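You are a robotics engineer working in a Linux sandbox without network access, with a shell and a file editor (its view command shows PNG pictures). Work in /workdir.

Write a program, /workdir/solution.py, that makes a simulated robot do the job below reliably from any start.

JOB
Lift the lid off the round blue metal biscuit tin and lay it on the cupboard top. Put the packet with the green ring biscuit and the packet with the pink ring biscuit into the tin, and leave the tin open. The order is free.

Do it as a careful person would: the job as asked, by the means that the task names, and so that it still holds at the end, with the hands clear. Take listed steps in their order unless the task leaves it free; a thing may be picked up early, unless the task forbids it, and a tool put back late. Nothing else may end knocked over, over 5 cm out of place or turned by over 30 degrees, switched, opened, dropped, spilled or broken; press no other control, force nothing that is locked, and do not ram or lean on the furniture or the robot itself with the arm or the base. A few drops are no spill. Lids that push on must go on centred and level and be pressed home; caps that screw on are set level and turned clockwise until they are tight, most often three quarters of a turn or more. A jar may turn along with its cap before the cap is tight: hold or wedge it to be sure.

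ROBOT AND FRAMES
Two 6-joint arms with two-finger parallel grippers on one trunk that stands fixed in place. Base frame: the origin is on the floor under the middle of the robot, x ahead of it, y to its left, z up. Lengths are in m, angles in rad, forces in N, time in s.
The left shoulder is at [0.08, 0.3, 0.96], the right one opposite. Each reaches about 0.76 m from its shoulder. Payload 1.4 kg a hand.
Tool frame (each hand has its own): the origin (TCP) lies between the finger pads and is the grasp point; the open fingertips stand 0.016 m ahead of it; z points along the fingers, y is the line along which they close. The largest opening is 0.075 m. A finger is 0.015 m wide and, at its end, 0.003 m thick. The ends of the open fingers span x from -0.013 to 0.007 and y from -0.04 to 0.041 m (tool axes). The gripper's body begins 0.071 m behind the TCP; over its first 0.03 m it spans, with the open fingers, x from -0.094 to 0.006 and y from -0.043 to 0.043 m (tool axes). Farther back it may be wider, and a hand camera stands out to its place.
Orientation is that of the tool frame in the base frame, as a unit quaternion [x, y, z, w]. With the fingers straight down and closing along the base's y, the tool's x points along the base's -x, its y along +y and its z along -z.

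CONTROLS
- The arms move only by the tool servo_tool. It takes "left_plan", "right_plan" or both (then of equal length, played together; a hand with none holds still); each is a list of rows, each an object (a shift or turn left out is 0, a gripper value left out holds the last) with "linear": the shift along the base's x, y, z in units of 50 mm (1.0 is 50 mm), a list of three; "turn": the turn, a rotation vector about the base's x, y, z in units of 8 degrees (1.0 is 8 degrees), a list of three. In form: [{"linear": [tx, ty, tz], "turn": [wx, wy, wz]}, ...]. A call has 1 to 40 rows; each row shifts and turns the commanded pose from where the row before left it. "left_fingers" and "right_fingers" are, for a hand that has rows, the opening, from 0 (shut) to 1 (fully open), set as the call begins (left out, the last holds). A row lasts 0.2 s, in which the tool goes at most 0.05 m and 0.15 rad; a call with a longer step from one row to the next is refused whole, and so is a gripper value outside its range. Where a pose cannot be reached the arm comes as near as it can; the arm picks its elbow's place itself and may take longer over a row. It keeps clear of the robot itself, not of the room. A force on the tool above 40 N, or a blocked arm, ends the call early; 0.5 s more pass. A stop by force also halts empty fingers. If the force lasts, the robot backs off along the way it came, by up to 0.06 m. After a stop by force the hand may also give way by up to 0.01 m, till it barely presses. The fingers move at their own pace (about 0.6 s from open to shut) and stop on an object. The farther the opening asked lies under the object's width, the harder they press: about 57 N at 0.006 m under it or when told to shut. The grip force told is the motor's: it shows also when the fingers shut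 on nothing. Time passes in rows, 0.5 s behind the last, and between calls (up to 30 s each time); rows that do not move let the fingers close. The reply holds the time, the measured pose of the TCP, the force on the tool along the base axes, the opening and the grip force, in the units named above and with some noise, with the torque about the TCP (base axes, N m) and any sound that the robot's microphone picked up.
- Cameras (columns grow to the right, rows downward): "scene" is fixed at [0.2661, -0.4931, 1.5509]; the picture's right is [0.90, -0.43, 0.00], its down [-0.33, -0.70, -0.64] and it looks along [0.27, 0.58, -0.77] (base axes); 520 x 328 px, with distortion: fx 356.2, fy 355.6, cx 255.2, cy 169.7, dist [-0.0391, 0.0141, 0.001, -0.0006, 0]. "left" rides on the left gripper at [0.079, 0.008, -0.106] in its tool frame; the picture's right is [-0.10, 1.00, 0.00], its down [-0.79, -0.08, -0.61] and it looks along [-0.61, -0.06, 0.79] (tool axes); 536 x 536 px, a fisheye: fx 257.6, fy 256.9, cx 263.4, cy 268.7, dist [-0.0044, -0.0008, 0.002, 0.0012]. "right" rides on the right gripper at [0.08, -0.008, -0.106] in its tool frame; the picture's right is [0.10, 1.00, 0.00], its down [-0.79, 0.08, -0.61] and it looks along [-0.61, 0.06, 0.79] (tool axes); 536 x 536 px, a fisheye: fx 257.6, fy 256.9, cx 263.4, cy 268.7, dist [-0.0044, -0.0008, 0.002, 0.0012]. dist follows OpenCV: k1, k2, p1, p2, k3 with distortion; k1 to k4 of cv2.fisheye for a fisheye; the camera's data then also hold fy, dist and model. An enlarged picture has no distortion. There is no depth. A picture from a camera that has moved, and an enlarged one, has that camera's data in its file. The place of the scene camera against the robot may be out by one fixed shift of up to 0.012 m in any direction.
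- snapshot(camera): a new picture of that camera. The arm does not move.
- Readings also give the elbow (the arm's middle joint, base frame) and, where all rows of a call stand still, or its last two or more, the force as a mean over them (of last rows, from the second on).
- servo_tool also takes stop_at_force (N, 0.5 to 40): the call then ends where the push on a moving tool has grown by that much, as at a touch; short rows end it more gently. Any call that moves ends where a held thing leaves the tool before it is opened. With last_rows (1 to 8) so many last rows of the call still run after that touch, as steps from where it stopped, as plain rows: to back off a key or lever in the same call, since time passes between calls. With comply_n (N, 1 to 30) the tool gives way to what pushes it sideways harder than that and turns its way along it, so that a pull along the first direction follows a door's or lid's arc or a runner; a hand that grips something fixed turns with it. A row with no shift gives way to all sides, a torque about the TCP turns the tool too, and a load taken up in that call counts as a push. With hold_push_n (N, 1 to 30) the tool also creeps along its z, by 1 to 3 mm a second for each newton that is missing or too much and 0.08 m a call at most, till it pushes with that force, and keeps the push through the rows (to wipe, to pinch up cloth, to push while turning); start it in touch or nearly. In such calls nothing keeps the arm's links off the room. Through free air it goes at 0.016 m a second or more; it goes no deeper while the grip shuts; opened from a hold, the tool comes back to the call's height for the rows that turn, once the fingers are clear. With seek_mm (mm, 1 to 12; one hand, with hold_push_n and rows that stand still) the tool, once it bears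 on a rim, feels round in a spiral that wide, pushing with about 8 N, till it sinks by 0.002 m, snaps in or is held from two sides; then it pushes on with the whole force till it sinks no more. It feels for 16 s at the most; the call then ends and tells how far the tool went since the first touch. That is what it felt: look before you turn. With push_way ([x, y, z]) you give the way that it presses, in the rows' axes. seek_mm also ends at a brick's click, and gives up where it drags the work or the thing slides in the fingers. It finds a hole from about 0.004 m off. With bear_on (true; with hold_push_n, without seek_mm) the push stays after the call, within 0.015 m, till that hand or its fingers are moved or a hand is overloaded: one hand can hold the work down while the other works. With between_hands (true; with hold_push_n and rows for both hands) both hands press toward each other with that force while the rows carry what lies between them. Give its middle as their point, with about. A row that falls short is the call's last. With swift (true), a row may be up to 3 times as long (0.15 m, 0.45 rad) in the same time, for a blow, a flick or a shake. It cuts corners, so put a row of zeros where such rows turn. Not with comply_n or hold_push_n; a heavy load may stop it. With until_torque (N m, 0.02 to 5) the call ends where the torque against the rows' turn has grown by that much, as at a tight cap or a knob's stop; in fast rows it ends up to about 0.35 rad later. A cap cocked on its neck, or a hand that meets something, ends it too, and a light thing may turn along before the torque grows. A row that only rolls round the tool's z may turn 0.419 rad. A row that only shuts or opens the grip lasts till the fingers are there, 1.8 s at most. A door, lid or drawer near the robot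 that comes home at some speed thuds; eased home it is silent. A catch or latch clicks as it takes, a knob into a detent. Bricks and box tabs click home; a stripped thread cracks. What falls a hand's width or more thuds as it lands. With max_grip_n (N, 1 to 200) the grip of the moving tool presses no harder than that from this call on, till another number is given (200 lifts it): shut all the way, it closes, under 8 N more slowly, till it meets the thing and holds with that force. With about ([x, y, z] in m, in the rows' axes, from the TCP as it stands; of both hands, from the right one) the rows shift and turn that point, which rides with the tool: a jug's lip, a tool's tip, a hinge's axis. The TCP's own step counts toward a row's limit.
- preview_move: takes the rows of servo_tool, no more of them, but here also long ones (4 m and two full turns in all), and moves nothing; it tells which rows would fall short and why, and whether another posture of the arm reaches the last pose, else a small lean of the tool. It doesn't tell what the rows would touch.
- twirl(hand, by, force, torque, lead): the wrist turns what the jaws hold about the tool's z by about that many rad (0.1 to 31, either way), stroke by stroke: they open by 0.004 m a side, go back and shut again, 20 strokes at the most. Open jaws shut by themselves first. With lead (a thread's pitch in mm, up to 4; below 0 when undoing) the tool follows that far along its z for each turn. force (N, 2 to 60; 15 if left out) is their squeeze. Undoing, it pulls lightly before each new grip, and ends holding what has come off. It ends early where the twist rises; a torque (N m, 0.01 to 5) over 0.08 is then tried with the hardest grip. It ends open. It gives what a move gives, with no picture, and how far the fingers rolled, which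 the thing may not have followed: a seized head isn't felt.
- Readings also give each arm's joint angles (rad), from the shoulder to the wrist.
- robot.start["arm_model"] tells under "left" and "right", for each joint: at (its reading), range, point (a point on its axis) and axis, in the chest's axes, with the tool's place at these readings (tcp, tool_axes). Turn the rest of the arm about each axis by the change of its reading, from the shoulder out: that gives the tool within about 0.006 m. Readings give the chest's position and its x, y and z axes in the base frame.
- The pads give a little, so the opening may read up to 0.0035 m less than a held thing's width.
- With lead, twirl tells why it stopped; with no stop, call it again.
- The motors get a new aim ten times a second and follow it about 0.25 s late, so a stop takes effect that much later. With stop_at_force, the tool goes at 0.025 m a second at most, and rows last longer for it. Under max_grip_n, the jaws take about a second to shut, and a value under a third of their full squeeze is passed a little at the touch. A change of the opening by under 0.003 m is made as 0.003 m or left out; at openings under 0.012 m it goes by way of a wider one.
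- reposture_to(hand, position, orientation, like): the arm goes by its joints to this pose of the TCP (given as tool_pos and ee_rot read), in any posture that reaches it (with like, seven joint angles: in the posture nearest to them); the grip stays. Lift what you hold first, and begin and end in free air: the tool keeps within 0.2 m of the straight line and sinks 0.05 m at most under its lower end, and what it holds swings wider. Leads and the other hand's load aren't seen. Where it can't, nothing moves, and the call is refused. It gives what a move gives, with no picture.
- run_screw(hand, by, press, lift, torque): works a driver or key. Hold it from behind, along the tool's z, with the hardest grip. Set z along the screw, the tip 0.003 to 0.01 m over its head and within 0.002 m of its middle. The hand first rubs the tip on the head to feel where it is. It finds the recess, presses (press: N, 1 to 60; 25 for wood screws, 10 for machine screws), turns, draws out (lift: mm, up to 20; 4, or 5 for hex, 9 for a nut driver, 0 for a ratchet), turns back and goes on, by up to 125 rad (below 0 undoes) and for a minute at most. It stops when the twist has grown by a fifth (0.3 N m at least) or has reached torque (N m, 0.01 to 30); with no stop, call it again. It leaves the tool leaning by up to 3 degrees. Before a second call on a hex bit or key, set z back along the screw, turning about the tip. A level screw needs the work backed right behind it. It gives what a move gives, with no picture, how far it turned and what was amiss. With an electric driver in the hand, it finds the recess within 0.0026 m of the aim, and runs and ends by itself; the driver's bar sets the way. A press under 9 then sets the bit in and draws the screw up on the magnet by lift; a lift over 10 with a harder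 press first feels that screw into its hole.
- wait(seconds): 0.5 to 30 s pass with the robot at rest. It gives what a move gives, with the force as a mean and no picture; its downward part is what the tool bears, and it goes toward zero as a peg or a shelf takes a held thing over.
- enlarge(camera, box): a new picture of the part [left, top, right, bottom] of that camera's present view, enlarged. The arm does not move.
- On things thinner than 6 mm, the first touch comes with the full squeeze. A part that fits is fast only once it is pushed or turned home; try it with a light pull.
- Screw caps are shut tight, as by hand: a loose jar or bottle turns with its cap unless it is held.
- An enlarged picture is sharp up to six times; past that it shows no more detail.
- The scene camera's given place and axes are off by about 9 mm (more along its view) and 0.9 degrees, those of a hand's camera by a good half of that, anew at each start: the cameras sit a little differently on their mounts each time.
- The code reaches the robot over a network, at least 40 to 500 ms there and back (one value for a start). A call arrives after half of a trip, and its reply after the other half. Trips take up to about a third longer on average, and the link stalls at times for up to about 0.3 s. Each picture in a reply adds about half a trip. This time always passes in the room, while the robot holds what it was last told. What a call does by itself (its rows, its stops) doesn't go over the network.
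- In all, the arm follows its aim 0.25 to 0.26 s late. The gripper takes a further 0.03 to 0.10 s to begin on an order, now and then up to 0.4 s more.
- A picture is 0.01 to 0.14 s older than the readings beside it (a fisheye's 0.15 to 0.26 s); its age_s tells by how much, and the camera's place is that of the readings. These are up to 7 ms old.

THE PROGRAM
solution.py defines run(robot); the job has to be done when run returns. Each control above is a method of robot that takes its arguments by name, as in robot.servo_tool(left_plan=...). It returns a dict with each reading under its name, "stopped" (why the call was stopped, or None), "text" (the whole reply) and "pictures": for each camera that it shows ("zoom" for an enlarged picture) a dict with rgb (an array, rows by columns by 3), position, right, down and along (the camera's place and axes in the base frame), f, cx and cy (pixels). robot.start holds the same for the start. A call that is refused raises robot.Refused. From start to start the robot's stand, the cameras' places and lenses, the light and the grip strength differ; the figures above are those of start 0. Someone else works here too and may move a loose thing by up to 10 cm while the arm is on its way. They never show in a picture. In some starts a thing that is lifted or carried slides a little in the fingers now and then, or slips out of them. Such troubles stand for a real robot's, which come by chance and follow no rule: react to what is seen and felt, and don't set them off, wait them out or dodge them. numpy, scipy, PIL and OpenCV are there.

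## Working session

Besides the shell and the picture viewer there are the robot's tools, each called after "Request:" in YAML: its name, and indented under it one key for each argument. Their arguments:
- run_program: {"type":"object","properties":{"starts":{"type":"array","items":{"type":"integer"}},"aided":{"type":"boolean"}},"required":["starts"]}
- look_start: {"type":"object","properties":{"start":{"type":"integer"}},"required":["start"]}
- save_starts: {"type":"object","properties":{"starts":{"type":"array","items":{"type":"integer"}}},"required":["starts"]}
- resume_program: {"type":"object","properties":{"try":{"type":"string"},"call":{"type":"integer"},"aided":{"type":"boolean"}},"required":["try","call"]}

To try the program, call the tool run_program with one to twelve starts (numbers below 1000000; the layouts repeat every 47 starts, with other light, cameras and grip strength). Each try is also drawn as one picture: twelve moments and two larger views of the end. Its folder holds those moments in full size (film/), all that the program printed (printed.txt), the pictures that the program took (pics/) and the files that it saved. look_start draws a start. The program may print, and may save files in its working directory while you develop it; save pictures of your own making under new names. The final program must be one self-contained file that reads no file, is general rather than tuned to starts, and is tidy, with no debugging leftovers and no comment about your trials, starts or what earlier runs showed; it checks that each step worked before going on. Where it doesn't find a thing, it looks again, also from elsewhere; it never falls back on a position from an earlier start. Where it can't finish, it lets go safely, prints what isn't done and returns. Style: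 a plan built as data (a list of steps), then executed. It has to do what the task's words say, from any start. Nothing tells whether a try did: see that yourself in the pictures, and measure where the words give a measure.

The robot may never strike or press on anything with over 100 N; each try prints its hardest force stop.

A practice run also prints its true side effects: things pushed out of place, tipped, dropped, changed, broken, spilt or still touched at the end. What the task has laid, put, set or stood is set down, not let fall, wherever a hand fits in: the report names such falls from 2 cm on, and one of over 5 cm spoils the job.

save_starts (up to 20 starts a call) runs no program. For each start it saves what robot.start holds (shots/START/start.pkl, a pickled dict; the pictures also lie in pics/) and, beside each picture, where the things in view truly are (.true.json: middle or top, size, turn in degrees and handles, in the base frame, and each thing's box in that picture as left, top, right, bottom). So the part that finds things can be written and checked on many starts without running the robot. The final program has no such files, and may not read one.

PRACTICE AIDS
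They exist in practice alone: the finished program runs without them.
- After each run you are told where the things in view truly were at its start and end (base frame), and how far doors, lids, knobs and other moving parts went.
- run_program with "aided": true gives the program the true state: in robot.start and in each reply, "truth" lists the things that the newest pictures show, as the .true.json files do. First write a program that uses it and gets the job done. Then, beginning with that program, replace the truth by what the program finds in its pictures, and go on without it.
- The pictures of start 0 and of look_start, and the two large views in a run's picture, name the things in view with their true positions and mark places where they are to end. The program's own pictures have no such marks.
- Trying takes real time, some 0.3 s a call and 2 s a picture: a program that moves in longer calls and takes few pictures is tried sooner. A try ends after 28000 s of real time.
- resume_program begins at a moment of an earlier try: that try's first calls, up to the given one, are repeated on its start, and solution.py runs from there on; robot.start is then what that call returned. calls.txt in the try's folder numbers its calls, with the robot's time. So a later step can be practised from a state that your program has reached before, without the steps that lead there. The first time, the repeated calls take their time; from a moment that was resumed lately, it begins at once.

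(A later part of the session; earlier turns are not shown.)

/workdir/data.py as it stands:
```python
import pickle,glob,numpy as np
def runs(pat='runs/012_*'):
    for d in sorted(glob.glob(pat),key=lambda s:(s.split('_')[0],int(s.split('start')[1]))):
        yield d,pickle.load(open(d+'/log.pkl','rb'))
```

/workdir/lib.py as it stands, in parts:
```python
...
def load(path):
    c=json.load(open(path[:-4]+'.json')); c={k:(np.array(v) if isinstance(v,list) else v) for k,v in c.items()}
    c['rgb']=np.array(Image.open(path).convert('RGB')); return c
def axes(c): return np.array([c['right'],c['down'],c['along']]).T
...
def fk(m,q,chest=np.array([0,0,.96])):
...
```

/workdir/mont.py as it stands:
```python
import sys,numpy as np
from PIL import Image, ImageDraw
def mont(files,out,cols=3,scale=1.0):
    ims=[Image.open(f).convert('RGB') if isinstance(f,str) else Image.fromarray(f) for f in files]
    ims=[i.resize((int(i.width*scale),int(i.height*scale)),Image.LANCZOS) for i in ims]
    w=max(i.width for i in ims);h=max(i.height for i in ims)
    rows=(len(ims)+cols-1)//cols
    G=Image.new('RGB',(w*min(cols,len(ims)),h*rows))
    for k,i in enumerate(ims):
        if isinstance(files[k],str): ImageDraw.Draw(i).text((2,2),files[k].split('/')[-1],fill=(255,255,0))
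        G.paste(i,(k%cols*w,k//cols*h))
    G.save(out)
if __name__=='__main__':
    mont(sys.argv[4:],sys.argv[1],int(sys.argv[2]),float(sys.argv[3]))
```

View /tmp/m.png

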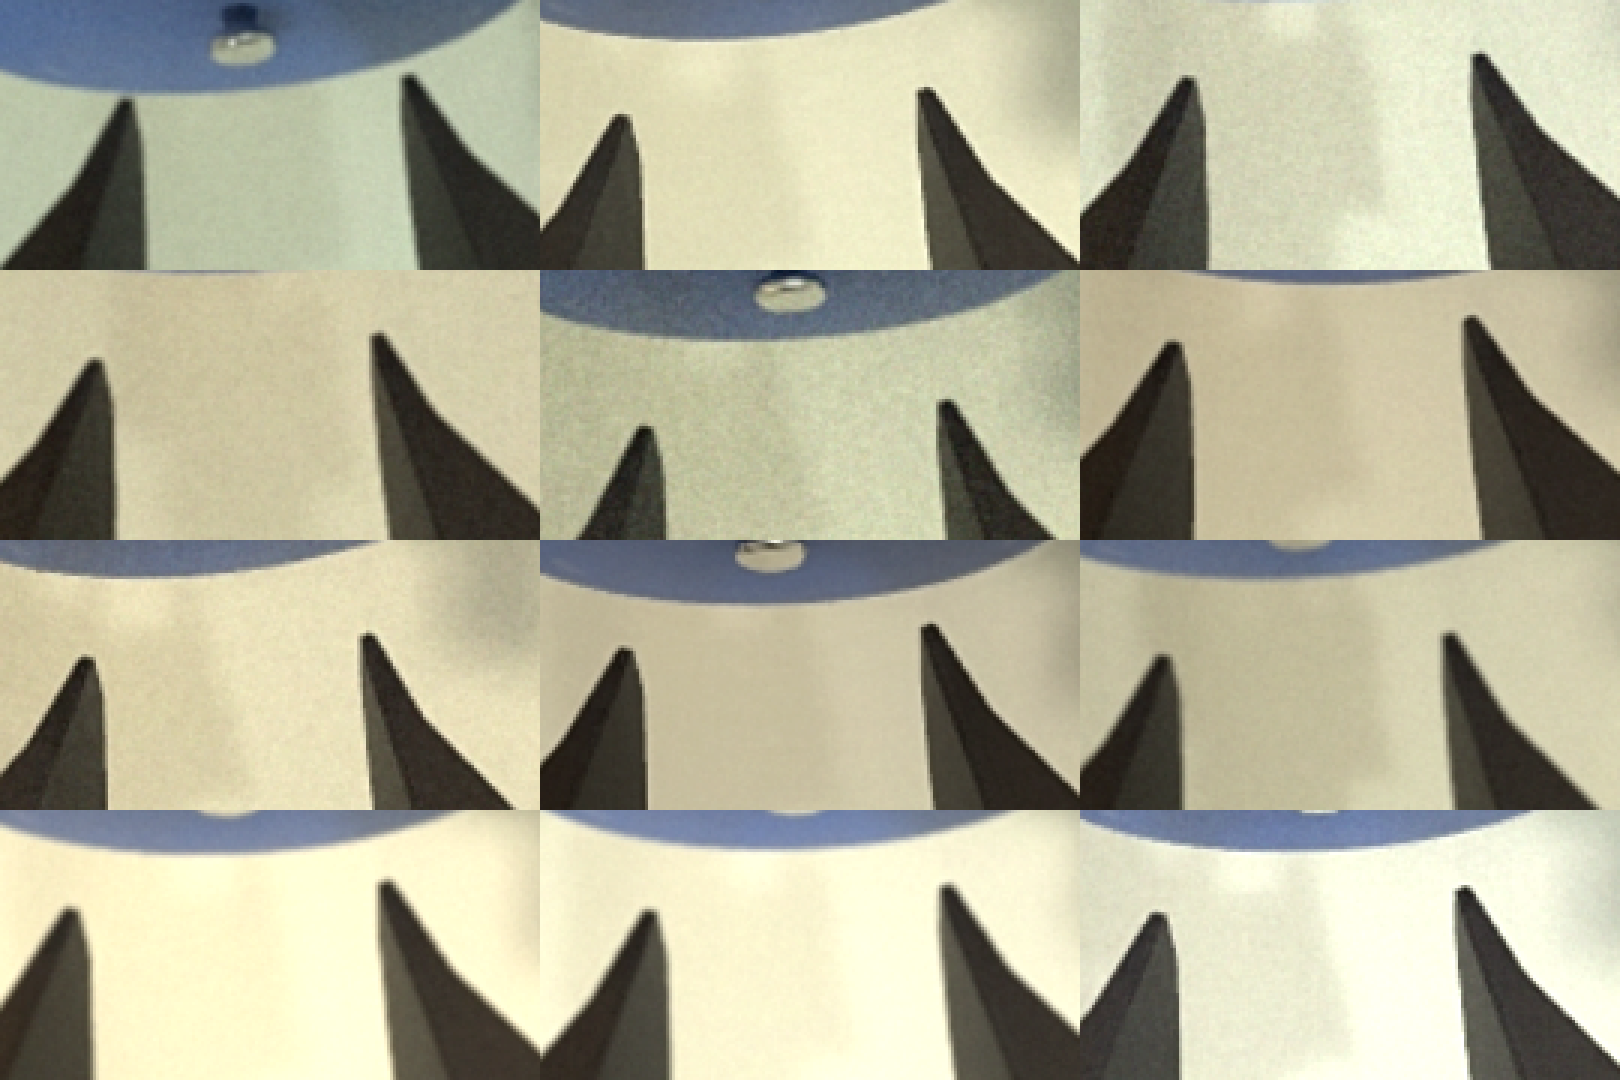

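```bash
mkdir -p /workdir/src && cd /workdir && cat > src/a_head.py <<'E'
"""Open the biscuit tin, lay its lid on the cupboard top and put the two ring biscuit packets in."""
from collections import namedtuple

import cv2
import numpy as np
from scipy.ndimage import map_coordinates
from scipy.optimize import least_squares
from scipy.spatial.transform import Rotation

UP = np.array([0.0, 0.0, 1.0])

# Sizes of the things, in m.
TIN_RADIUS, TIN_HEIGHT = 0.098, 0.085
LID_RADIUS, LID_HEIGHT, LID_SEAT = 0.101, 0.016, 0.071
KNOB_HEIGHT, KNOB_WIDTH = 0.029, 0.020
RING_RADIUS, RING_HEIGHT = 0.019, 0.009
PACKET_RADIUS = 0.040

# Sizes of the gripper, in m.
OPENING = 0.075
FINGERTIP = np.array([-0.002, 0.0015, 0.016])


def unit(v):
    return v / np.linalg.norm(v, axis=-1, keepdims=True)


def turn(rotation_vector):
    return Rotation.from_rotvec(rotation_vector).as_matrix()


def turn_between(start, end):
    return Rotation.from_matrix(end @ start.T).as_rotvec()


def flat(v):
    return v * [1.0, 1.0, 0.0]


def gap(a, b):
    """Distance as seen from above."""
    return np.linalg.norm(flat(a - b), axis=-1)


def circle(radius, angles, height=0.0):
    return np.c_[radius * np.cos(angles), radius * np.sin(angles), np.full(len(angles), height)]


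def grid(xs, ys, zs):
    return np.stack(np.meshgrid(xs, ys, zs, indexing="ij"), axis=-1).reshape(-1, 3)


def blobs(mask, least):
    """Pixels (column, row) of each connected patch of the mask, largest first."""
    count, labels, stats, _ = cv2.connectedComponentsWithStats(mask.astype(np.uint8))
    order = sorted(range(1, count), key=lambda i: -stats[i, cv2.CC_STAT_AREA])
    return [np.argwhere(labels == i)[:, ::-1] for i in order if stats[i, cv2.CC_STAT_AREA] >= least]


E
cat > src/b_see.py <<'E'
# ---------------------------------------------------------------- seeing

class View:
    """A picture of a hand's fisheye camera, with its geometry and its colours."""

    def __init__(self, picture):
        self.position = np.array(picture["position"], float)
        self.axes = unit(np.array([picture["right"], picture["down"], picture["along"]], float)).T
        self.focal = np.array([picture["f"], picture["fy"]])
        self.centre = np.array([picture["cx"], picture["cy"]])
        self.lens = np.r_[np.array(picture["dist"])[::-1], 1.0]
        self.rgb = cv2.GaussianBlur(np.asarray(picture["rgb"], np.float32), (0, 0), 0.8)
        self.grey = self.rgb.mean(axis=2)
        rows, columns = np.indices(self.grey.shape)
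        self.inside = np.hypot(columns - self.centre[0], rows - self.centre[1]) < 1.1 * picture["f"]
        log = np.log(self.rgb + 4.0)
        red, blue = log[..., 0] - log[..., 1], log[..., 2] - log[..., 1]
        wood = self.inside & (red - blue > 0.42) & (self.grey > 35)
        if not wood.any():
            wood = self.inside
        # Colours are reckoned from the wood's, which takes out the light and the camera's cast.
        self.red = red - np.median(red[wood])
        self.blue = blue - np.median(blue[wood])
        self.light = self.grey / np.median(self.grey[wood])
        self.paint = self.inside & (self.blue - self.red > 0.78) & (self.light > 0.12)

    def rays(self, pixels):
        xy = (np.reshape(pixels, (-1, 2)) - self.centre) / self.focal
        bent = np.linalg.norm(xy, axis=1) + 1e-9
        angle = bent
        for _ in range(4):
            angle = bent / np.polyval(self.lens, angle ** 2)
        return np.c_[xy * (np.sin(angle) / bent)[:, None], np.cos(angle)] @ self.axes.T

    def pixels(self, points):
        v = (np.reshape(points, (-1, 3)) - self.position) @ self.axes
        off = np.hypot(v[:, 0], v[:, 1]) + 1e-9
        angle = np.minimum(np.arctan2(off, v[:, 2]), 1.6)
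        return v[:, :2] * (angle * np.polyval(self.lens, angle ** 2) / off)[:, None] * self.focal + self.centre

    def on_level(self, pixels, height):
        rays = self.rays(pixels)
        return self.position + rays * ((height - self.position[2]) / np.minimum(rays[:, 2], -1e-3))[:, None]

    def swing(self, rotation, pivot):
        self.position = pivot + rotation @ (self.position - pivot)
        self.axes = rotation @ self.axes


def sample(image, pixels):
    return map_coordinates(np.float32(image), [pixels[..., 1], pixels[..., 0]], order=1)


def find_fingertips(view, tips, bases):
    """Pixels of the two fingertips, which are expected at the given points; None if they do not stand out."""
    found = []
    for tip, base in zip(view.pixels(tips), view.pixels(bases)):
        left, top = np.round(tip).astype(int) - 40
        patch = view.rgb[top:top + 100, left:left + 80].max(axis=2)
        along = unit(tip - base)
        dark, bright = np.percentile(patch, 4), np.median(patch)
        fingers = [b for b in blobs(patch < (dark + bright) / 2, 100) if b[:, 1].max() == len(patch) - 1]
        if not fingers:
            return None
        finger = fingers[0]
        depth = (finger @ along).max() - finger @ along
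        if not 30 < np.sum(depth < 10) < 130:
            return None
        weight = np.clip(4.0 - depth, 0.0, 2.0)
        found.append(np.average(finger, axis=0, weights=weight) + [left, top])
    return np.array(found)


E
cat > t_tips.py <<'E'
from data import *
exec(open('src/a_head.py').read()+open('src/b_see.py').read())
np.set_printoptions(precision=1,suppress=True,linewidth=200)
A=[]
for d,log in runs():
    for i in (0,2,3,8,17,25):
        if i>=len(log): continue
        h,r,s=log[i]
        if h=='zoom': continue
        v=View(r['pictures'][h]); R=Rotation.from_quat(s[h+'_ee_rot']).as_matrix(); p=np.array(s[h+'_tool_pos']); w=s[h+'_grip_width']
        T=np.array([(FINGERTIP+[0,w/2,0])*[1,k,1] for k in(-1,1)])
        tips=T@R.T+p; bases=(T+[[0,-0.005,-0.03],[0,.005,-.03]])@R.T+p
        px=find_fingertips(v,tips,bases)
        if px is None: print(d,i,None); continue
        p0,a0=v.position.copy(),v.axes.copy()
        def res(x):
            v.position=p0+a0@x[:3]; v.axes=a0@turn([0,0,x[3]]); return (v.pixels(tips)-px).ravel()
        x=least_squares(res,np.zeros(4),x_scale=0.01).x
        print(d[-7:],i,h,w,x[:3]*1000,np.degrees(x[3:]))
        if h=='left': A.append(x*1000)
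print(np.mean(A,0),np.std(A,0))
E
python3 t_tips.py
```

```text
_start0 0 left 0.0752 [-2.9  7.5 -3.1] [1.]
_start0 2 left 0.0528 [-2.6  6.2 -2.8] [0.1]
_start0 3 left 0.0528 [-3.3  6.9 -3.1] [0.4]
_start0 8 left 0.052 [-3.2  7.1 -2.8] [0.3]
_start0 17 right 0.0596 [ 4.4  4.2 -0.6] [0.4]
_start0 25 right 0.0604 [4.4 7.9 0.2] [-0.2]
_start1 0 left 0.075 [4.3 3.8 7.1] [0.1]
_start1 2 left 0.053 [4.4 3.7 7.1] [0.4]
_start1 3 left 0.053 [3.  3.  6.8] [0.3]
_start1 8 left 0.0523 [3.9 3.8 6.7] [0.3]
_start1 17 left 0.0602 [3.9 4.2 6.2] [0.3]
_start1 25 left 0.0595 [ 2.9 -3.6  6.5] [0.4]
_start2 0 left 0.075 [ 0.5 10.3  0.9] [-0.1]
_start2 2 left 0.053 [ 0.8 13.9  1.1] [0.1]
_start2 3 left 0.053 [-0.5  5.4 -3.1] [0.2]
_start2 8 left 0.0524 [ 0.4 13.9  1.7] [0.2]
_start2 17 left 0.0597 [ 1.3 22.6 -0.2] [-0.4]
_start2 25 left 0.0604 [ 0.9 13.1  1.3] [-0.1]
_start3 0 left 0.0749 [ 3.4  9.5 -2.5] [-0.1]
_start3 2 left 0.0531 [ 3.   9.5 -2.7] [0.8]
_start3 3 left 0.0531 [ 4.6  8.7 -3.9] [0.7]
_start3 8 left 0.0531 [ 2.9  9.6 -2.9] [0.4]
_start3 17 left 0.0602 [ 3.2  9.4 -2.9] [0.4]
_start3 25 left 0.0602 [ 3.   9.4 -2.8] [0.5]
_start4 0 left 0.0749 [-1.4 -4.1  4.2] [0.8]
_start4 2 left 0.0528 [-1.1 -2.9  4.7] [0.4]
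_start4 3 left 0.0528 [-1.7 -4.5  4.8] [0.6]
_start4 8 left 0.0522 [-1.  -4.1  4.8] [0.5]
_start4 17 left 0.0605 [-0.8 -4.   4.7] [0.4]
_start4 25 left 0.0602 [-1.1 -4.   4.6] [0.4]
_start5 0 left 0.075 [ 3.  11.7  3.5] [0.1]
_start5 2 left 0.0529 [ 3.1 11.5  4. ] [-0.2]
_start5 3 left 0.0529 [ 2.6 11.7  4.5] [-0.3]
_start5 8 left 0.052 [ 3.1 11.7  4.1] [0.2]
_start5 17 left 0.06 [ 2.9 11.6  3.5] [-0.2]
_start5 25 left 0.06 [ 2.9 11.5  3.2] [0.1]
_start7 0 left 0.075 [ 5.9  3.2 -5.5] [-0.3]
_start7 2 left 0.053 [ 5.6  3.8 -5.4] [-0.]
_start7 3 left 0.053 [ 5.3  3.5 -5.6] [-0.]
_start7 8 left 0.053 [ 5.6  3.5 -5.5] [0.]
_start7 17 left 0.06 [ 5.2  3.9 -6.1] [-0.1]
_start7 25 left 0.0595 [ 5.3  4.3 -4.6] [-0.1]
_start8 0 left 0.0749 [2.6 3.8 6. ] [-0.2]
_start8 2 left 0.0529 [3.  4.2 7. ] [-0.1]
_start8 3 left 0.0529 [2.9 4.3 6.7] [-0.2]
_start8 8 left 0.0526 [2.9 4.5 5.9] [0.]
_start8 17 left 0.0598 [2.2 1.8 5.8] [-0.2]
_start9 0 left 0.075 [ 6.   3.2 -2. ] [-0.5]
_start9 2 left 0.053 [ 5.8  2.6 -1.8] [-0.2]
_start9 3 left 0.053 [ 6.3  3.4 -1.1] [0.1]
_start9 8 left 0.0521 [ 6.2  3.5 -1.6] [-0.3]
_start9 17 left 0.0597 [ 5.7  3.4 -1.7] [-0.4]
_start9 25 left 0.06 [ 5.9  3.5 -1.7] [-0.6]
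start11 0 left 0.0749 [ 5.6  5.7 12. ] [-0.6]
start11 2 left 0.053 [ 4.7  5.6 11.5] [0.2]
start11 3 left 0.053 [ 4.1  5.4 12.6] [0.2]
start11 8 left 0.0528 [ 4.   6.4 11.5] [0.4]
start11 17 left 0.06 [ 3.7  5.8 12.6] [0.1]
start11 25 left 0.06 [ 4.5  5.8 12.2] [0.2]
start14 0 left 0.0751 [-0.8  5.7  3.1] [-0.]
start14 2 left 0.0529 [-1.1  5.9  3.7] [0.1]
start14 3 left 0.0529 [-0.8  5.7  3.7] [0.2]
start14 8 left 0.0522 [-1.2  5.8  3.4] [0.3]
start14 17 left 0.0599 [-1.2  4.7  3. ] [0.1]
start14 25 left 0.0603 [-0.8  6.2  3.4] [-0.]
start16 0 left 0.075 [5.1 5.9 7.6] [0.1]
start16 2 left 0.053 [4.1 5.4 6.5] [0.1]
start16 3 left 0.053 [4.3 5.9 7.5] [-0.1]
start16 8 left 0.0523 [4.6 5.7 8.2] [0.3]
start16 17 left 0.0605 [4.4 5.4 7.4] [0.2]
start16 25 left 0.0602 [4.8 5.6 7.8] [0.2]
[2.5 5.6 2.7 2. ] [2.7 4.7 5.  5.5]
```

```bash
cd /workdir && cat > t2.py <<'E'
from data import *
from lib import *
np.set_printoptions(precision=1,suppress=True,linewidth=200)
for d,log in runs():
    if d[-6:] not in('start2','start1'): continue
    st=pickle.load(open('shots/%s/start.pkl'%d[-1],'rb'))
    for i,(h,r,s) in enumerate(log):
        if h=='zoom': continue
        c=r['pictures'][h]; R=Rot.from_quat(s[h+'_ee_rot']).as_matrix(); p=np.array(s[h+'_tool_pos'])
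        pf,Rf=fk(st['arm_model'][h],s[h+'_joint angles'])
        print(d[-6:],i,((np.array(c['position'])-p)@R-[.08,.008,-.1056])*1000,'base',(np.array(c['position'])-p-R@[.08,.008,-.1056])*1000,'fk-p',(pf-p)*1000,(R.T@c['along']-[-.609,-.0595,.791])*1000)
E
python3 t2.py
```

```text
start1 0 [ 0.4 -0.4 -0.2] base [-0.5 -0.3 -0.1] fk-p [ 0.1 -0.3 -0.2] [ 0.4 -0.3  0.2]
start1 2 [ 0.3 -0.6 -0.6] base [-0.8 -0.3  0.2] fk-p [-0.  -0.2 -0.2] [ 1.2 -1.1  0.8]
start1 3 [-0.1  0.4 -0.6] base [-0.2  0.5  0.5] fk-p [-0.  -0.3  0.4] [-1.5  0.7 -1.1]
start1 4 [ 0.4 -0.3 -1. ] base [-1.1  0.1  0.2] fk-p [-0.2  0.4 -0.4] [ 1.  -1.3  0.7]
start1 5 [ 0.3 -0.4 -0.9] base [-0.9 -0.   0.3] fk-p [-0.1 -0.4  0.2] [ 0.1 -0.7 -0.1]
start1 6 [ 0.5  0.3 -0.9] base [-1.   0.1  0.1] fk-p [-0.1 -0.   0.4] [1.1 1.1 0.8]
start1 7 [ 0.4 -0.3 -1. ] base [-0.9 -0.5  0.4] fk-p [ 0.1 -0.   0.6] [0.4 1.3 0.4]
start1 8 [ 0.5 -0.3 -0.5] base [-0.6 -0.5  0. ] fk-p [ 0.1 -0.3  0.2] [0.5 0.9 0.5]
start1 10 [ 0.4 -0.7 -0.9] base [-1.1 -0.3  0.4] fk-p [-0.5 -0.2  0. ] [ 0.6 -1.2  0.3]
start1 11 [ 0.3 -0.5 -0.5] base [-0.7 -0.3  0.2] fk-p [ 0.1  0.2 -0. ] [0.4 0.8 0.3]
start1 12 [ 0.6 -0.5 -0.3] base [-0.9 -0.1 -0.1] fk-p [-0.1  0.6 -0.4] [1.3 0.4 1. ]
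start1 13 [ 0.4 -0.6 -0.5] base [-0.8 -0.3  0.1] fk-p [0.5 0.4 0.2] [0.5 1.4 0.4]
start1 14 [ 0.5 -0.6 -0.9] base [-1.1 -0.1  0.4] fk-p [-0.3 -0.2  0.2] [0.1 1.2 0.2]
start1 15 [ 1.  -0.4 -0.4] base [-1.1  0.  -0.4] fk-p [ 0.1 -0.5 -0. ] [ 3.3 -0.3  2.4]
start1 16 [ 0.3 -0.5 -0.6] base [-0.8 -0.2  0.1] fk-p [0.1 0.1 0.4] [-0.9 -0.6 -0.8]
start1 17 [ 0.6 -0.3 -0.1] base [-0.6 -0.1 -0.3] fk-p [-0.1 -0.2 -0.1] [0.5 1.1 0.4]
start1 18 [ 0.4 -0.3 -0.5] base [-0.7 -0.1  0.2] fk-p [ 0.   0.  -0.3] [0.6 1.4 0.5]
start1 19 [ 0.5 -0.3 -0.5] base [-0.7 -0.1  0.1] fk-p [ 0.3  0.6 -0. ] [0.5 0.1 0.2]
start1 20 [ 0.7 -0.  -0.5] base [-0.9  0.2 -0.1] fk-p [0.1 0.7 0. ] [-0.2 -0.7 -0.3]
start1 21 [ 0.5 -0.4 -0.5] base [-0.8 -0.2  0.1] fk-p [ 0.   0.5 -0.2] [-0.2  0.4 -0.2]
start1 22 [ 0.8  0.1 -0.5] base [-0.8  0.3 -0.1] fk-p [-0.1  0.2  0.1] [-0.1  0.1 -0.1]
start1 23 [ 2.   0.3 -0.5] base [-1.3  0.8 -1.4] fk-p [-0.2  0.6 -0.6] [ 3.8 -1.   2.8]
start1 24 [ 0.3 -0.6 -1.1] base [-1.2 -0.2  0.1] fk-p [-0.2 -0.3  0.4] [ 0.1 -0.9 -0.1]
start1 25 [-3.9 -0.2 -3. ] base [ 0.  -0.2  4.9] fk-p [0.1 0.6 0.4] [-12.3   1.3  -9.5]
start2 0 [ 1.1 -0.7 -0.2] base [-1.2 -0.5 -0.3] fk-p [-0.4 -0.2  0.2] [-7.9  0.5 -6.1]
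start2 2 [ 2.4 -1.   1.5] base [-1.  -0.6 -2.8] fk-p [ 0.4  0.5 -0.1] [-0.3  0.8 -0.2]
start2 3 [-3.6 -0.6  1.6] base [ 2.7 -2.   2.2] fk-p [-0.5 -0.3  0.2] [-21.1   0.9 -16.7]
start2 4 [ 2.9 -1.   1.4] base [-0.7 -0.8 -3.2] fk-p [0.3 0.6 0.8] [0.5 2.  0.6]
start2 5 [ 2.7 -0.5  1.4] base [-0.5 -0.3 -3. ] fk-p [ 0.1  0.5 -0.1] [-0.5  0.9 -0.3]
start2 6 [ 3.1 -0.2  1.1] base [-0.8 -0.3 -3.2] fk-p [0.  0.3 0.4] [-0.2  2.8  0.1]
start2 7 [ 2.4 -0.5  1.2] base [-0.6 -0.6 -2.6] fk-p [-0.2 -0.4 -0.4] [ 0.7 -0.   0.5]
start2 8 [ 2.7 -0.   0.9] base [-1.1 -0.1 -2.6] fk-p [-0.1 -0.2 -0.4] [ 0.1 -1.   0. ]
start2 10 [ 2.9 -1.5  1.3] base [-2.  -0.6 -2.8] fk-p [0.  0.2 0.1] [ 1.2 -0.7  0.8]
start2 11 [ 2.7 -0.3  1.6] base [-1.1  0.3 -2.9] fk-p [-0.  -0.3  0.1] [ 0.1 -0.7 -0. ]
start2 12 [ 2.4 -0.4  1.4] base [-1.   0.1 -2.6] fk-p [-0.   0.7 -0.6] [0.1 1.2 0. ]
start2 13 [ 2.4 -0.6  1.6] base [-0.9 -0.1 -2.8] fk-p [0.5 0.  0.5] [0.3 1.  0.3]
start2 14 [ 3.  -0.8  1.6] base [-1.6 -0.1 -3.1] fk-p [ 0.2  0.2 -0. ] [0.3 0.2 0.2]
start2 15 [11.3 -0.8  7.4] base [ -2.4   0.3 -13.3] fk-p [0.1 0.2 0.7] [20.9  3.1 15.8]
start2 16 [-1.   0.7  2.3] base [ 2.4 -0.5 -0.8] fk-p [ 0.2  0.6 -0.7] [-12.3   1.5  -9.5]
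start2 17 [ 7.1 -0.5  5.6] base [-0.9 -0.1 -9. ] fk-p [-0.1  0.2  0. ] [15.2  0.7 11.4]
start2 18 [8.1 0.  2.4] base [-4.5  1.5 -6.9] fk-p [-0.3  0.  -0.2] [16.5  0.5 12.3]
start2 19 [ 2.8 -0.6  1.6] base [-1.3 -0.1 -3. ] fk-p [-0.2  0.5 -0.3] [0.6 0.6 0.4]
start2 20 [ 2.7 -0.5  1.7] base [-1.3 -0.1 -3. ] fk-p [ 0.2 -0.2  0.6] [0.5 0.5 0.4]
start2 21 [ 2.7 -0.5  1.2] base [-1.4 -0.  -2.7] fk-p [-0.1  0.1  0.4] [ 1.1 -0.5  0.7]
start2 22 [ 2.9 -0.8  1.6] base [-1.4 -0.4 -3.1] fk-p [-0.   0.1 -0.1] [ 0.8 -0.3  0.5]
start2 23 [ 7.8 -0.4  7.1] base [ -0.8  -0.1 -10.6] fk-p [-0.2 -0.4  0.1] [10.3  0.3  7.9]
start2 24 [ 3.  -1.1  1.5] base [-1.5 -0.5 -3.2] fk-p [-0.2  0.3 -0.1] [1.2 2.2 1.1]
start2 25 [ 2.2 -1.   0.7] base [-1.4 -0.5 -2. ] fk-p [-0.8 -0.7  0.3] [-1.2  1.4 -1. ]
```

```bash
cd /workdir && sed -i 's/^FINGERTIP = .*/FINGERTIP = np.array([0.004, 0.0012, 0.015])\nCAMERA_SEAT = np.array([0.080, 0.008, -0.1056])/' src/a_head.py && cat > src/c_drum.py <<'E'
# An upright round blue body: radii at its foot and its top, its height, and whether one sees into it.
Drum = namedtuple("Drum", "foot top height hollow")
SHUT_TIN = Drum(TIN_RADIUS, LID_RADIUS, LID_SEAT + LID_HEIGHT, False)
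OPEN_TIN = Drum(TIN_RADIUS, TIN_RADIUS, TIN_HEIGHT, True)
LID = Drum(LID_RADIUS, LID_RADIUS, LID_HEIGHT, False)
Fit = namedtuple("Fit", "drum foot tilt support seen")


def painted(drum, feet, eye, rays):
    """For each place of the drum's foot and each ray, whether the ray meets blue paint."""
    slope = rays[:, :2] / np.minimum(rays[:, 2:], -1e-3)
    start = eye - feet
    square, mixed = np.sum(slope ** 2, axis=1), start[:, :2] @ slope.T
    rest = np.sum(start[:, :2] ** 2, axis=1)[:, None] - drum.top ** 2
    bottom, top = -start[:, 2:], np.minimum(drum.height - start[:, 2:], 0.0)

    def within(z):
        return (square * z + 2 * mixed) * z + rest < 0

    met = within(np.clip(-mixed / square, bottom, top))
    return met & ~within(top) if drum.hollow else met


def outline(drum, eye):
    """Points on the drum's visible edges and the edges' directions, in the drum's own frame."""
    facing = np.arctan2(eye[1], eye[0])
    half = np.arccos(min(1.0, drum.foot / np.hypot(eye[0], eye[1])))
    angles = np.linspace(-np.pi, np.pi, 120, endpoint=False)
    near = angles[np.abs(angles) < half - 0.05] + facing
    rim = (angles if drum.hollow else angles[(np.abs(angles) > half) == (eye[2] > drum.height)]) + facing
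    points = [circle(drum.foot, near), circle(drum.top, rim, drum.height)]
    ways = [circle(1.0, near + np.pi / 2), circle(1.0, rim + np.pi / 2)]
    for height in np.arange(0.006, drum.height - 0.02, 0.005) if half > 0 else ():
        points.append(circle(drum.foot, facing + np.array([-half, half]), height))
        ways.append([UP, UP])
    return np.vstack(points), np.vstack(ways)


def fit_drum(view, drum, foot, usable):
    """Draw the drum's outline onto the picture's edges, which gives its place and its tilt."""
    state = np.r_[foot, 0.0, 0.0]
    layers = (view.blue - view.red, 0.7 * np.log(view.light + 0.1))

    def place(points, s):
        return view.pixels(points @ turn([s[3], s[4], 0.0]).T + s[:3])

    for reach in (16, 10, 5, 3):
        points, ways = outline(drum, (view.position - state[:3]) @ turn([state[3], state[4], 0.0]))
        at = place(points, state)
        across = unit(place(points + 1e-3 * ways, state) - at)[:, ::-1] * [1, -1]
        steps = np.arange(-reach, reach + 0.1, 0.25)
        lines = at[:, None] + steps[:, None] * across[:, None]
        seen = sample(usable, lines).min(axis=1) > 0.5
        if seen.sum() < 25:
            return None
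        at, across, lines = at[seen], across[seen], lines[seen]
        change = sum((sample(layer, lines + across[:, None]) - sample(layer, lines - across[:, None])) ** 2
                     for layer in layers)
        best = np.argmax(change * (1 - 0.6 * (steps / reach) ** 2), axis=1)
        edges = at + steps[best, None] * across
        clear = change[np.arange(len(best)), best] > 0.06 ** 2
        if reach <= 3:
            edges += halfway(view, edges, across)[:, None] * across

        def misfit(s):
            off = np.sum((place(points[seen], s) - edges) * across, axis=1)
            return np.r_[off * clear, s[3:] / 0.05, (s[2] - foot[2]) / 0.02]

        result = least_squares(misfit, state, loss="soft_l1" if reach > 5 else "cauchy", x_scale=0.01)
        state = result.x
    support = np.mean(clear & (np.abs(result.fun[:-3]) < 1.5))
    return Fit(drum, state[:3], np.r_[state[3:], 0.0], support, seen.mean())


def halfway(view, edges, across):
    """How far across each edge the colour is halfway between those of its two sides."""
    steps = np.arange(-3.0, 3.1, 0.5)
    lines = edges[:, None] + steps[:, None] * across[:, None]
    colours = np.stack([sample(view.rgb[..., k], lines) for k in range(3)], axis=-1)
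    rise = colours[:, -1:] - colours[:, :1]
    share = np.sum((colours - colours[:, :1]) * rise, axis=2) / (np.sum(rise ** 2, axis=2) + 1.0)
    return np.clip(6.5 * (0.5 - share.mean(axis=1)), -1.5, 1.5)


def find_drums(view, drums, usable, heights):
    """The best fitting of the given drums for each large blue patch."""
    fits = []
    for patch in blobs(view.paint & usable, 800)[:3]:
        mask = np.zeros(view.grey.shape, bool)
        mask[patch[:, 1], patch[:, 0]] = True
        pace = max(2, int(np.sqrt(len(patch) / 250)))
        low, high = patch.min(axis=0) - 40, patch.max(axis=0) + 40
        spots = np.argwhere(usable[::pace, ::pace])[:, ::-1] * pace
        spots = spots[np.all((spots > low) & (spots < high), axis=1)]
        worth = np.where(view.paint[spots[:, 1], spots[:, 0]], 1.0, -1.0)
        rays, span = view.rays(spots), np.arange(-0.14, 0.141, 0.01)
        tried = []
        for drum in drums:
            feet = np.vstack([flat(view.on_level(patch.mean(axis=0), z + drum.height / 2)) + grid(span, span, [z])
                              for z in heights])
            foot = feet[np.argmax(painted(drum, feet, view.position, rays) @ worth)]
            feet = foot + grid(*[np.arange(-0.015, 0.016, 0.005)] * 3)
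            cover = painted(drum, feet, view.position, rays) @ worth
            fit = fit_drum(view, drum, feet[np.argmax(cover)], usable)
            if fit:
                tried.append((fit.support + cover.max() / np.sum(worth > 0), fit))
        if tried:
            fits.append(max(tried, key=lambda t: t[0])[1])
    return fits


def finger_mask(view, position, axes, width, margin):
    """The part of the picture that the hand's own fingers and body cover."""
    mask = np.zeros(view.grey.shape, np.uint8)
    parts = [finger_points(width) * [1, side, 1] for side in (1, -1)] + [BODY]
    for part in parts:
        pixels = view.pixels(part @ axes.T + position)
        cv2.fillConvexPoly(mask, cv2.convexHull(np.round(pixels).astype(np.int32)), 1)
    return cv2.dilate(mask, np.ones((2 * margin + 1,) * 2, np.uint8)) > 0


def finger_points(width):
    sections = ((0.016, -0.008, 0.005, 0.003), (0.0, -0.016, 0.008, 0.007), (-0.016, -0.032, 0.008, 0.012),
                (-0.032, -0.058, 0.008, 0.018), (-0.040, -0.092, 0.009, 0.021), (-0.056, -0.096, 0.009, 0.022))
    return np.vstack([grid(np.linspace(back, front, 4), [width / 2, width / 2 + thick], [z])
                      for z, back, front, thick in sections])


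BODY = grid(np.linspace(-0.094, 0.006, 5), np.linspace(-0.043, 0.043, 5), [-0.056, -0.085])
E
cat > t_drum.py <<'E'
from data import *
from mont import mont
import sys,time
exec(''.join(open(f).read() for f in sorted(glob.glob('src/[abc]_*.py'))))
np.set_printoptions(precision=1,suppress=True,linewidth=200,sign=' ',floatmode='fixed')
IDX=list(map(int,sys.argv[1].split(',')))
def pose(s,h): return np.array(s[h+'_tool_pos']),Rotation.from_quat(s[h+'_ee_rot']).as_matrix(),s[h+'_grip_width']
def calib(h,r,s,st):
    p,R,w=pose(st,h); seat=CAMERA_SEAT*[1,1 if h=='left' else -1,1]
    v0=View(st['pictures'][h]); off=v0.position-p-R@seat; M=R.T@v0.axes
    v=View(r['pictures'][h]); v.position-=off; R=v.axes@M.T; p=v.position-R@seat; w=s[h+'_grip_width']
    T=np.array([(FINGERTIP+[0,w/2,0])*[1,k,1] for k in(-1,1)])
    tips=T@R.T+p; bases=(T+[[0,-0.005,-0.03],[0,.005,-.03]])@R.T+p
    px=find_fingertips(v,tips,bases); p0,a0=v.position.copy(),v.axes.copy()
    def res(x):
        v.position=p0+a0@x[:3]; v.axes=a0@turn([0,0,x[3]]); return (v.pixels(tips)-px).ravel()
    x=least_squares(res,np.zeros(4),x_scale=0.01).x
    def mk(r):
        v=View(r['pictures'][h]); v.position-=off; R=v.axes@M.T; p=v.position-R@seat
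        v.position=v.position+v.axes@x[:3]; v.axes=v.axes@turn([0,0,x[3]]); return v,p,R
    return mk
def views(IDX):
  for d,log in runs():
    st=pickle.load(open('shots/%s/start.pkl'%d.split('start')[1],'rb'))
    mk={'left':calib(*log[8],st)}
    if log[17][0]=='right': mk['right']=calib(*log[17],st)
    for i in IDX:
        if i>=len(log) or log[i][0]=='zoom': continue
        h,r,s=log[i]; yield (d,i,h,r,s)+mk[h](r)
if __name__=='__main__':
  ims=[]
  for d,i,h,r,s,v,p,R in views(IDX):
    t=time.time()
    us=v.inside&~finger_mask(v,p,R,s[h+'_grip_width'],4)
    fits=find_drums(v,[SHUT_TIN,OPEN_TIN,LID],us,[0.8])
    im=cv2.resize(np.clip(r['pictures'][h]['rgb']*1.5*(0.6+0.4*us[...,None]),0,255).astype(np.uint8),None,fx=2,fy=2)
    T={t['name']:np.array(t['centre']) for t in r['truth']}
    for f in fits:
        Rt=turn(f.tilt); pts,_=outline(f.drum,(v.position-f.foot)@Rt)
        for q in v.pixels(pts@Rt.T+f.foot): cv2.circle(im,tuple(np.round(q*2+.5).astype(int)),1,(255,255,0),-1)
        foot=p+Rt.T@(f.foot-p); tr=T.get('lid' if f.drum==LID else 'biscuit tin',np.zeros(3))*[1,1,0]+[0,0,.8]
        print(d[-7:],i,h[0],{SHUT_TIN:'shut',OPEN_TIN:'open',LID:'lid '}[f.drum],'err',(foot-tr)*1000,'tilt',np.degrees(f.tilt[:2]),'sup %.2f seen %.2f'%(f.support,f.seen),'tcp over %.1f'%((p-foot)[2]*1000),'%.2fs'%(time.time()-t))
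    ims.append(im[:700])
  mont(ims[:12],'/tmp/m.png',3,0.6)
E
python3 t_drum.py 0,2,3,4
```

```text
_start0 0 l shut err [11.1 -8.0  1.1] tilt [-1.9 -2.5] sup 1.00 seen 0.83 tcp over 257.3 0.11s
_start0 2 l shut err [  5.2 -12.6  16.5] tilt [-3.5 -3.4] sup 0.99 seen 0.94 tcp over 156.7 0.09s
_start0 3 l open err [-0.6 -9.0 21.2] tilt [-3.1 -2.6] sup 0.83 seen 0.82 tcp over 120.3 0.10s
_start0 4 l open err [130.7 -14.8  -3.0] tilt [-2.6 -0.6] sup 0.53 seen 1.00 tcp over 123.0 0.10s
_start1 0 l shut err [ 7.7 -3.5 -3.8] tilt [-0.9 -0.4] sup 1.00 seen 0.94 tcp over 260.7 0.11s
_start1 2 l shut err [ 2.6 -4.6  0.6] tilt [-1.6 -0.3] sup 0.97 seen 1.00 tcp over 175.2 0.09s
_start1 3 l shut err [ 0.5 -2.5  2.9] tilt [-2.3 -0.5] sup 0.85 seen 0.74 tcp over 140.8 0.10s
_start1 4 l open err [ 1.8 -2.0  6.5] tilt [-1.8  0.2] sup 0.73 seen 0.64 tcp over 101.7 0.46s
_start1 4 l open err [175.3 -97.3   9.0] tilt [-0.4  2.0] sup 0.56 seen 0.85 tcp over 99.2 0.46s
_start2 0 l shut err [ 12.6   0.6 -17.6] tilt [ 0.9  3.9] sup 1.00 seen 1.00 tcp over 279.4 0.11s
_start2 2 l shut err [ 12.7   1.0 -12.2] tilt [ 0.8  3.2] sup 0.98 seen 1.00 tcp over 177.1 0.10s
_start2 3 l shut err [-67.9  94.7  10.4] tilt [-13.9   0.1] sup 0.68 seen 0.34 tcp over 138.8 0.11s
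_start2 4 l open err [13.0 -1.8 -9.3] tilt [ 0.5  3.4] sup 0.95 seen 0.81 tcp over 104.6 0.10s
_start3 0 l shut err [13.2 -3.2 -8.8] tilt [ 1.9  0.6] sup 1.00 seen 0.89 tcp over 268.7 0.11s
_start3 2 l shut err [ 5.7 -3.9 -2.5] tilt [ 1.3 -0.3] sup 0.97 seen 1.00 tcp over 176.4 0.09s
_start3 3 l open err [ 5.5 -5.7  5.2] tilt [-0.0 -0.5] sup 0.72 seen 0.76 tcp over 141.5 0.12s
_start3 4 l open err [  4.3  -7.0 -17.7] tilt [ 1.9  2.0] sup 0.77 seen 0.77 tcp over 119.1 0.10s
_start4 0 l shut err [ 6.8 -6.6 -4.4] tilt [ 0.9 -1.2] sup 1.00 seen 1.00 tcp over 263.6 0.10s
_start4 2 l shut err [ 4.7 -5.6  1.4] tilt [ 0.4 -1.4] sup 0.99 seen 1.00 tcp over 169.9 0.10s
_start4 3 l shut err [ 1.3 -4.4  3.8] tilt [-0.1 -2.1] sup 0.83 seen 0.76 tcp over 143.2 0.10s
_start4 4 l open err [ 4.8 -0.5 10.5] tilt [-0.5 -2.6] sup 0.87 seen 0.72 tcp over 98.0 0.11s
_start5 0 l shut err [ -6.5 -14.3  -9.0] tilt [ 2.9  0.5] sup 1.00 seen 0.94 tcp over 270.1 0.12s
_start5 2 l shut err [ 6.9 -5.9 -4.8] tilt [ 3.3 -0.8] sup 0.97 seen 1.00 tcp over 175.5 0.10s
_start5 3 l shut err [-11.3  84.1  12.4] tilt [-3.2 12.9] sup 0.27 seen 0.46 tcp over 135.0 0.12s
_start5 4 l open err [ 9.5  2.8 -0.8] tilt [ 4.1 -1.0] sup 0.88 seen 0.76 tcp over 101.6 0.08s
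_start7 0 l shut err [ 5.5 -2.6 -6.3] tilt [-3.0  0.5] sup 1.00 seen 0.94 tcp over 265.7 0.11s
_start7 2 l shut err [ 3.6 -0.6 -1.7] tilt [-3.0  0.9] sup 0.97 seen 1.00 tcp over 176.5 0.09s
_start7 3 l shut err [ 0.9  2.8  0.1] tilt [-3.1  0.2] sup 0.88 seen 0.79 tcp over 145.1 0.10s
_start7 4 l open err [ 2.2  3.6  3.7] tilt [-2.4  1.0] sup 0.86 seen 0.75 tcp over 102.4 0.07s
_start8 0 l shut err [  1.5 -10.5  -5.7] tilt [ 2.0 -1.2] sup 1.00 seen 0.93 tcp over 263.9 0.12s
_start8 2 l shut err [ 2.8 -7.7  1.1] tilt [ 1.2 -1.8] sup 0.97 seen 1.00 tcp over 165.6 0.09s
_start8 3 l shut err [23.4 -5.0  1.5] tilt [ 0.7  7.2] sup 0.28 seen 0.71 tcp over 149.3 0.14s
_start8 4 l shut err [ 50.6   5.3  13.3] tilt [-1.7 -3.4] sup 0.38 seen 0.77 tcp over 94.4 0.33s
_start9 0 l shut err [ -1.6 -12.3  -6.0] tilt [-0.3 -0.6] sup 1.00 seen 0.90 tcp over 263.4 0.11s
_start9 2 l shut err [ 3.0 -8.5  2.3] tilt [-0.3 -1.2] sup 0.99 seen 1.00 tcp over 170.6 0.09s
_start9 3 l open err [ 0.1 -3.3  7.9] tilt [ 0.2 -1.5] sup 0.73 seen 0.77 tcp over 136.4 0.09s
_start9 4 l shut err [ 84.3  21.6 -26.0] tilt [ 0.6  0.2] sup 0.09 seen 0.81 tcp over 132.7 0.17s
start11 0 l shut err [  3.9 -11.0  -4.5] tilt [ 1.9 -0.7] sup 1.00 seen 0.92 tcp over 264.7 0.10s
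start11 2 l shut err [ 3.3 -7.5 -0.2] tilt [ 1.2 -1.4] sup 0.97 seen 1.00 tcp over 170.5 0.09s
start11 3 l shut err [ 97.7  22.8  16.7] tilt [-1.9 21.3] sup 0.34 seen 0.67 tcp over 128.0 0.11s
start11 4 l open err [-21.8 -22.0   2.2] tilt [ 2.1  0.3] sup 0.96 seen 0.58 tcp over 104.0 0.13s
start14 0 l shut err [ 5.1 -9.7 -6.6] tilt [ 2.7 -0.4] sup 1.00 seen 0.94 tcp over 265.0 0.12s
start14 2 l shut err [ 5.9 -6.1 -1.2] tilt [ 2.0 -1.1] sup 0.97 seen 1.00 tcp over 171.9 0.10s
start14 3 l shut err [ 4.2 -5.8  1.0] tilt [ 1.6 -1.5] sup 0.84 seen 0.72 tcp over 147.2 0.10s
start14 4 l open err [ 10.2 -10.6  14.0] tilt [-1.0 -5.6] sup 0.70 seen 0.74 tcp over 91.5 0.10s
start16 0 l shut err [ 6.0 -6.8 -5.0] tilt [ 1.8 -0.7] sup 1.00 seen 0.95 tcp over 262.9 0.10s
start16 2 l shut err [ 5.6 -4.6  1.0] tilt [ 1.3 -1.2] sup 0.97 seen 1.00 tcp over 172.5 0.09s
start16 3 l shut err [ 3.7 -4.5  2.8] tilt [ 1.1 -1.4] sup 0.89 seen 0.73 tcp over 144.2 0.10s
start16 4 l open err [ 2.2 -5.1  6.6] tilt [ 1.3 -0.8] sup 0.69 seen 0.66 tcp over 101.2 0.07s
```

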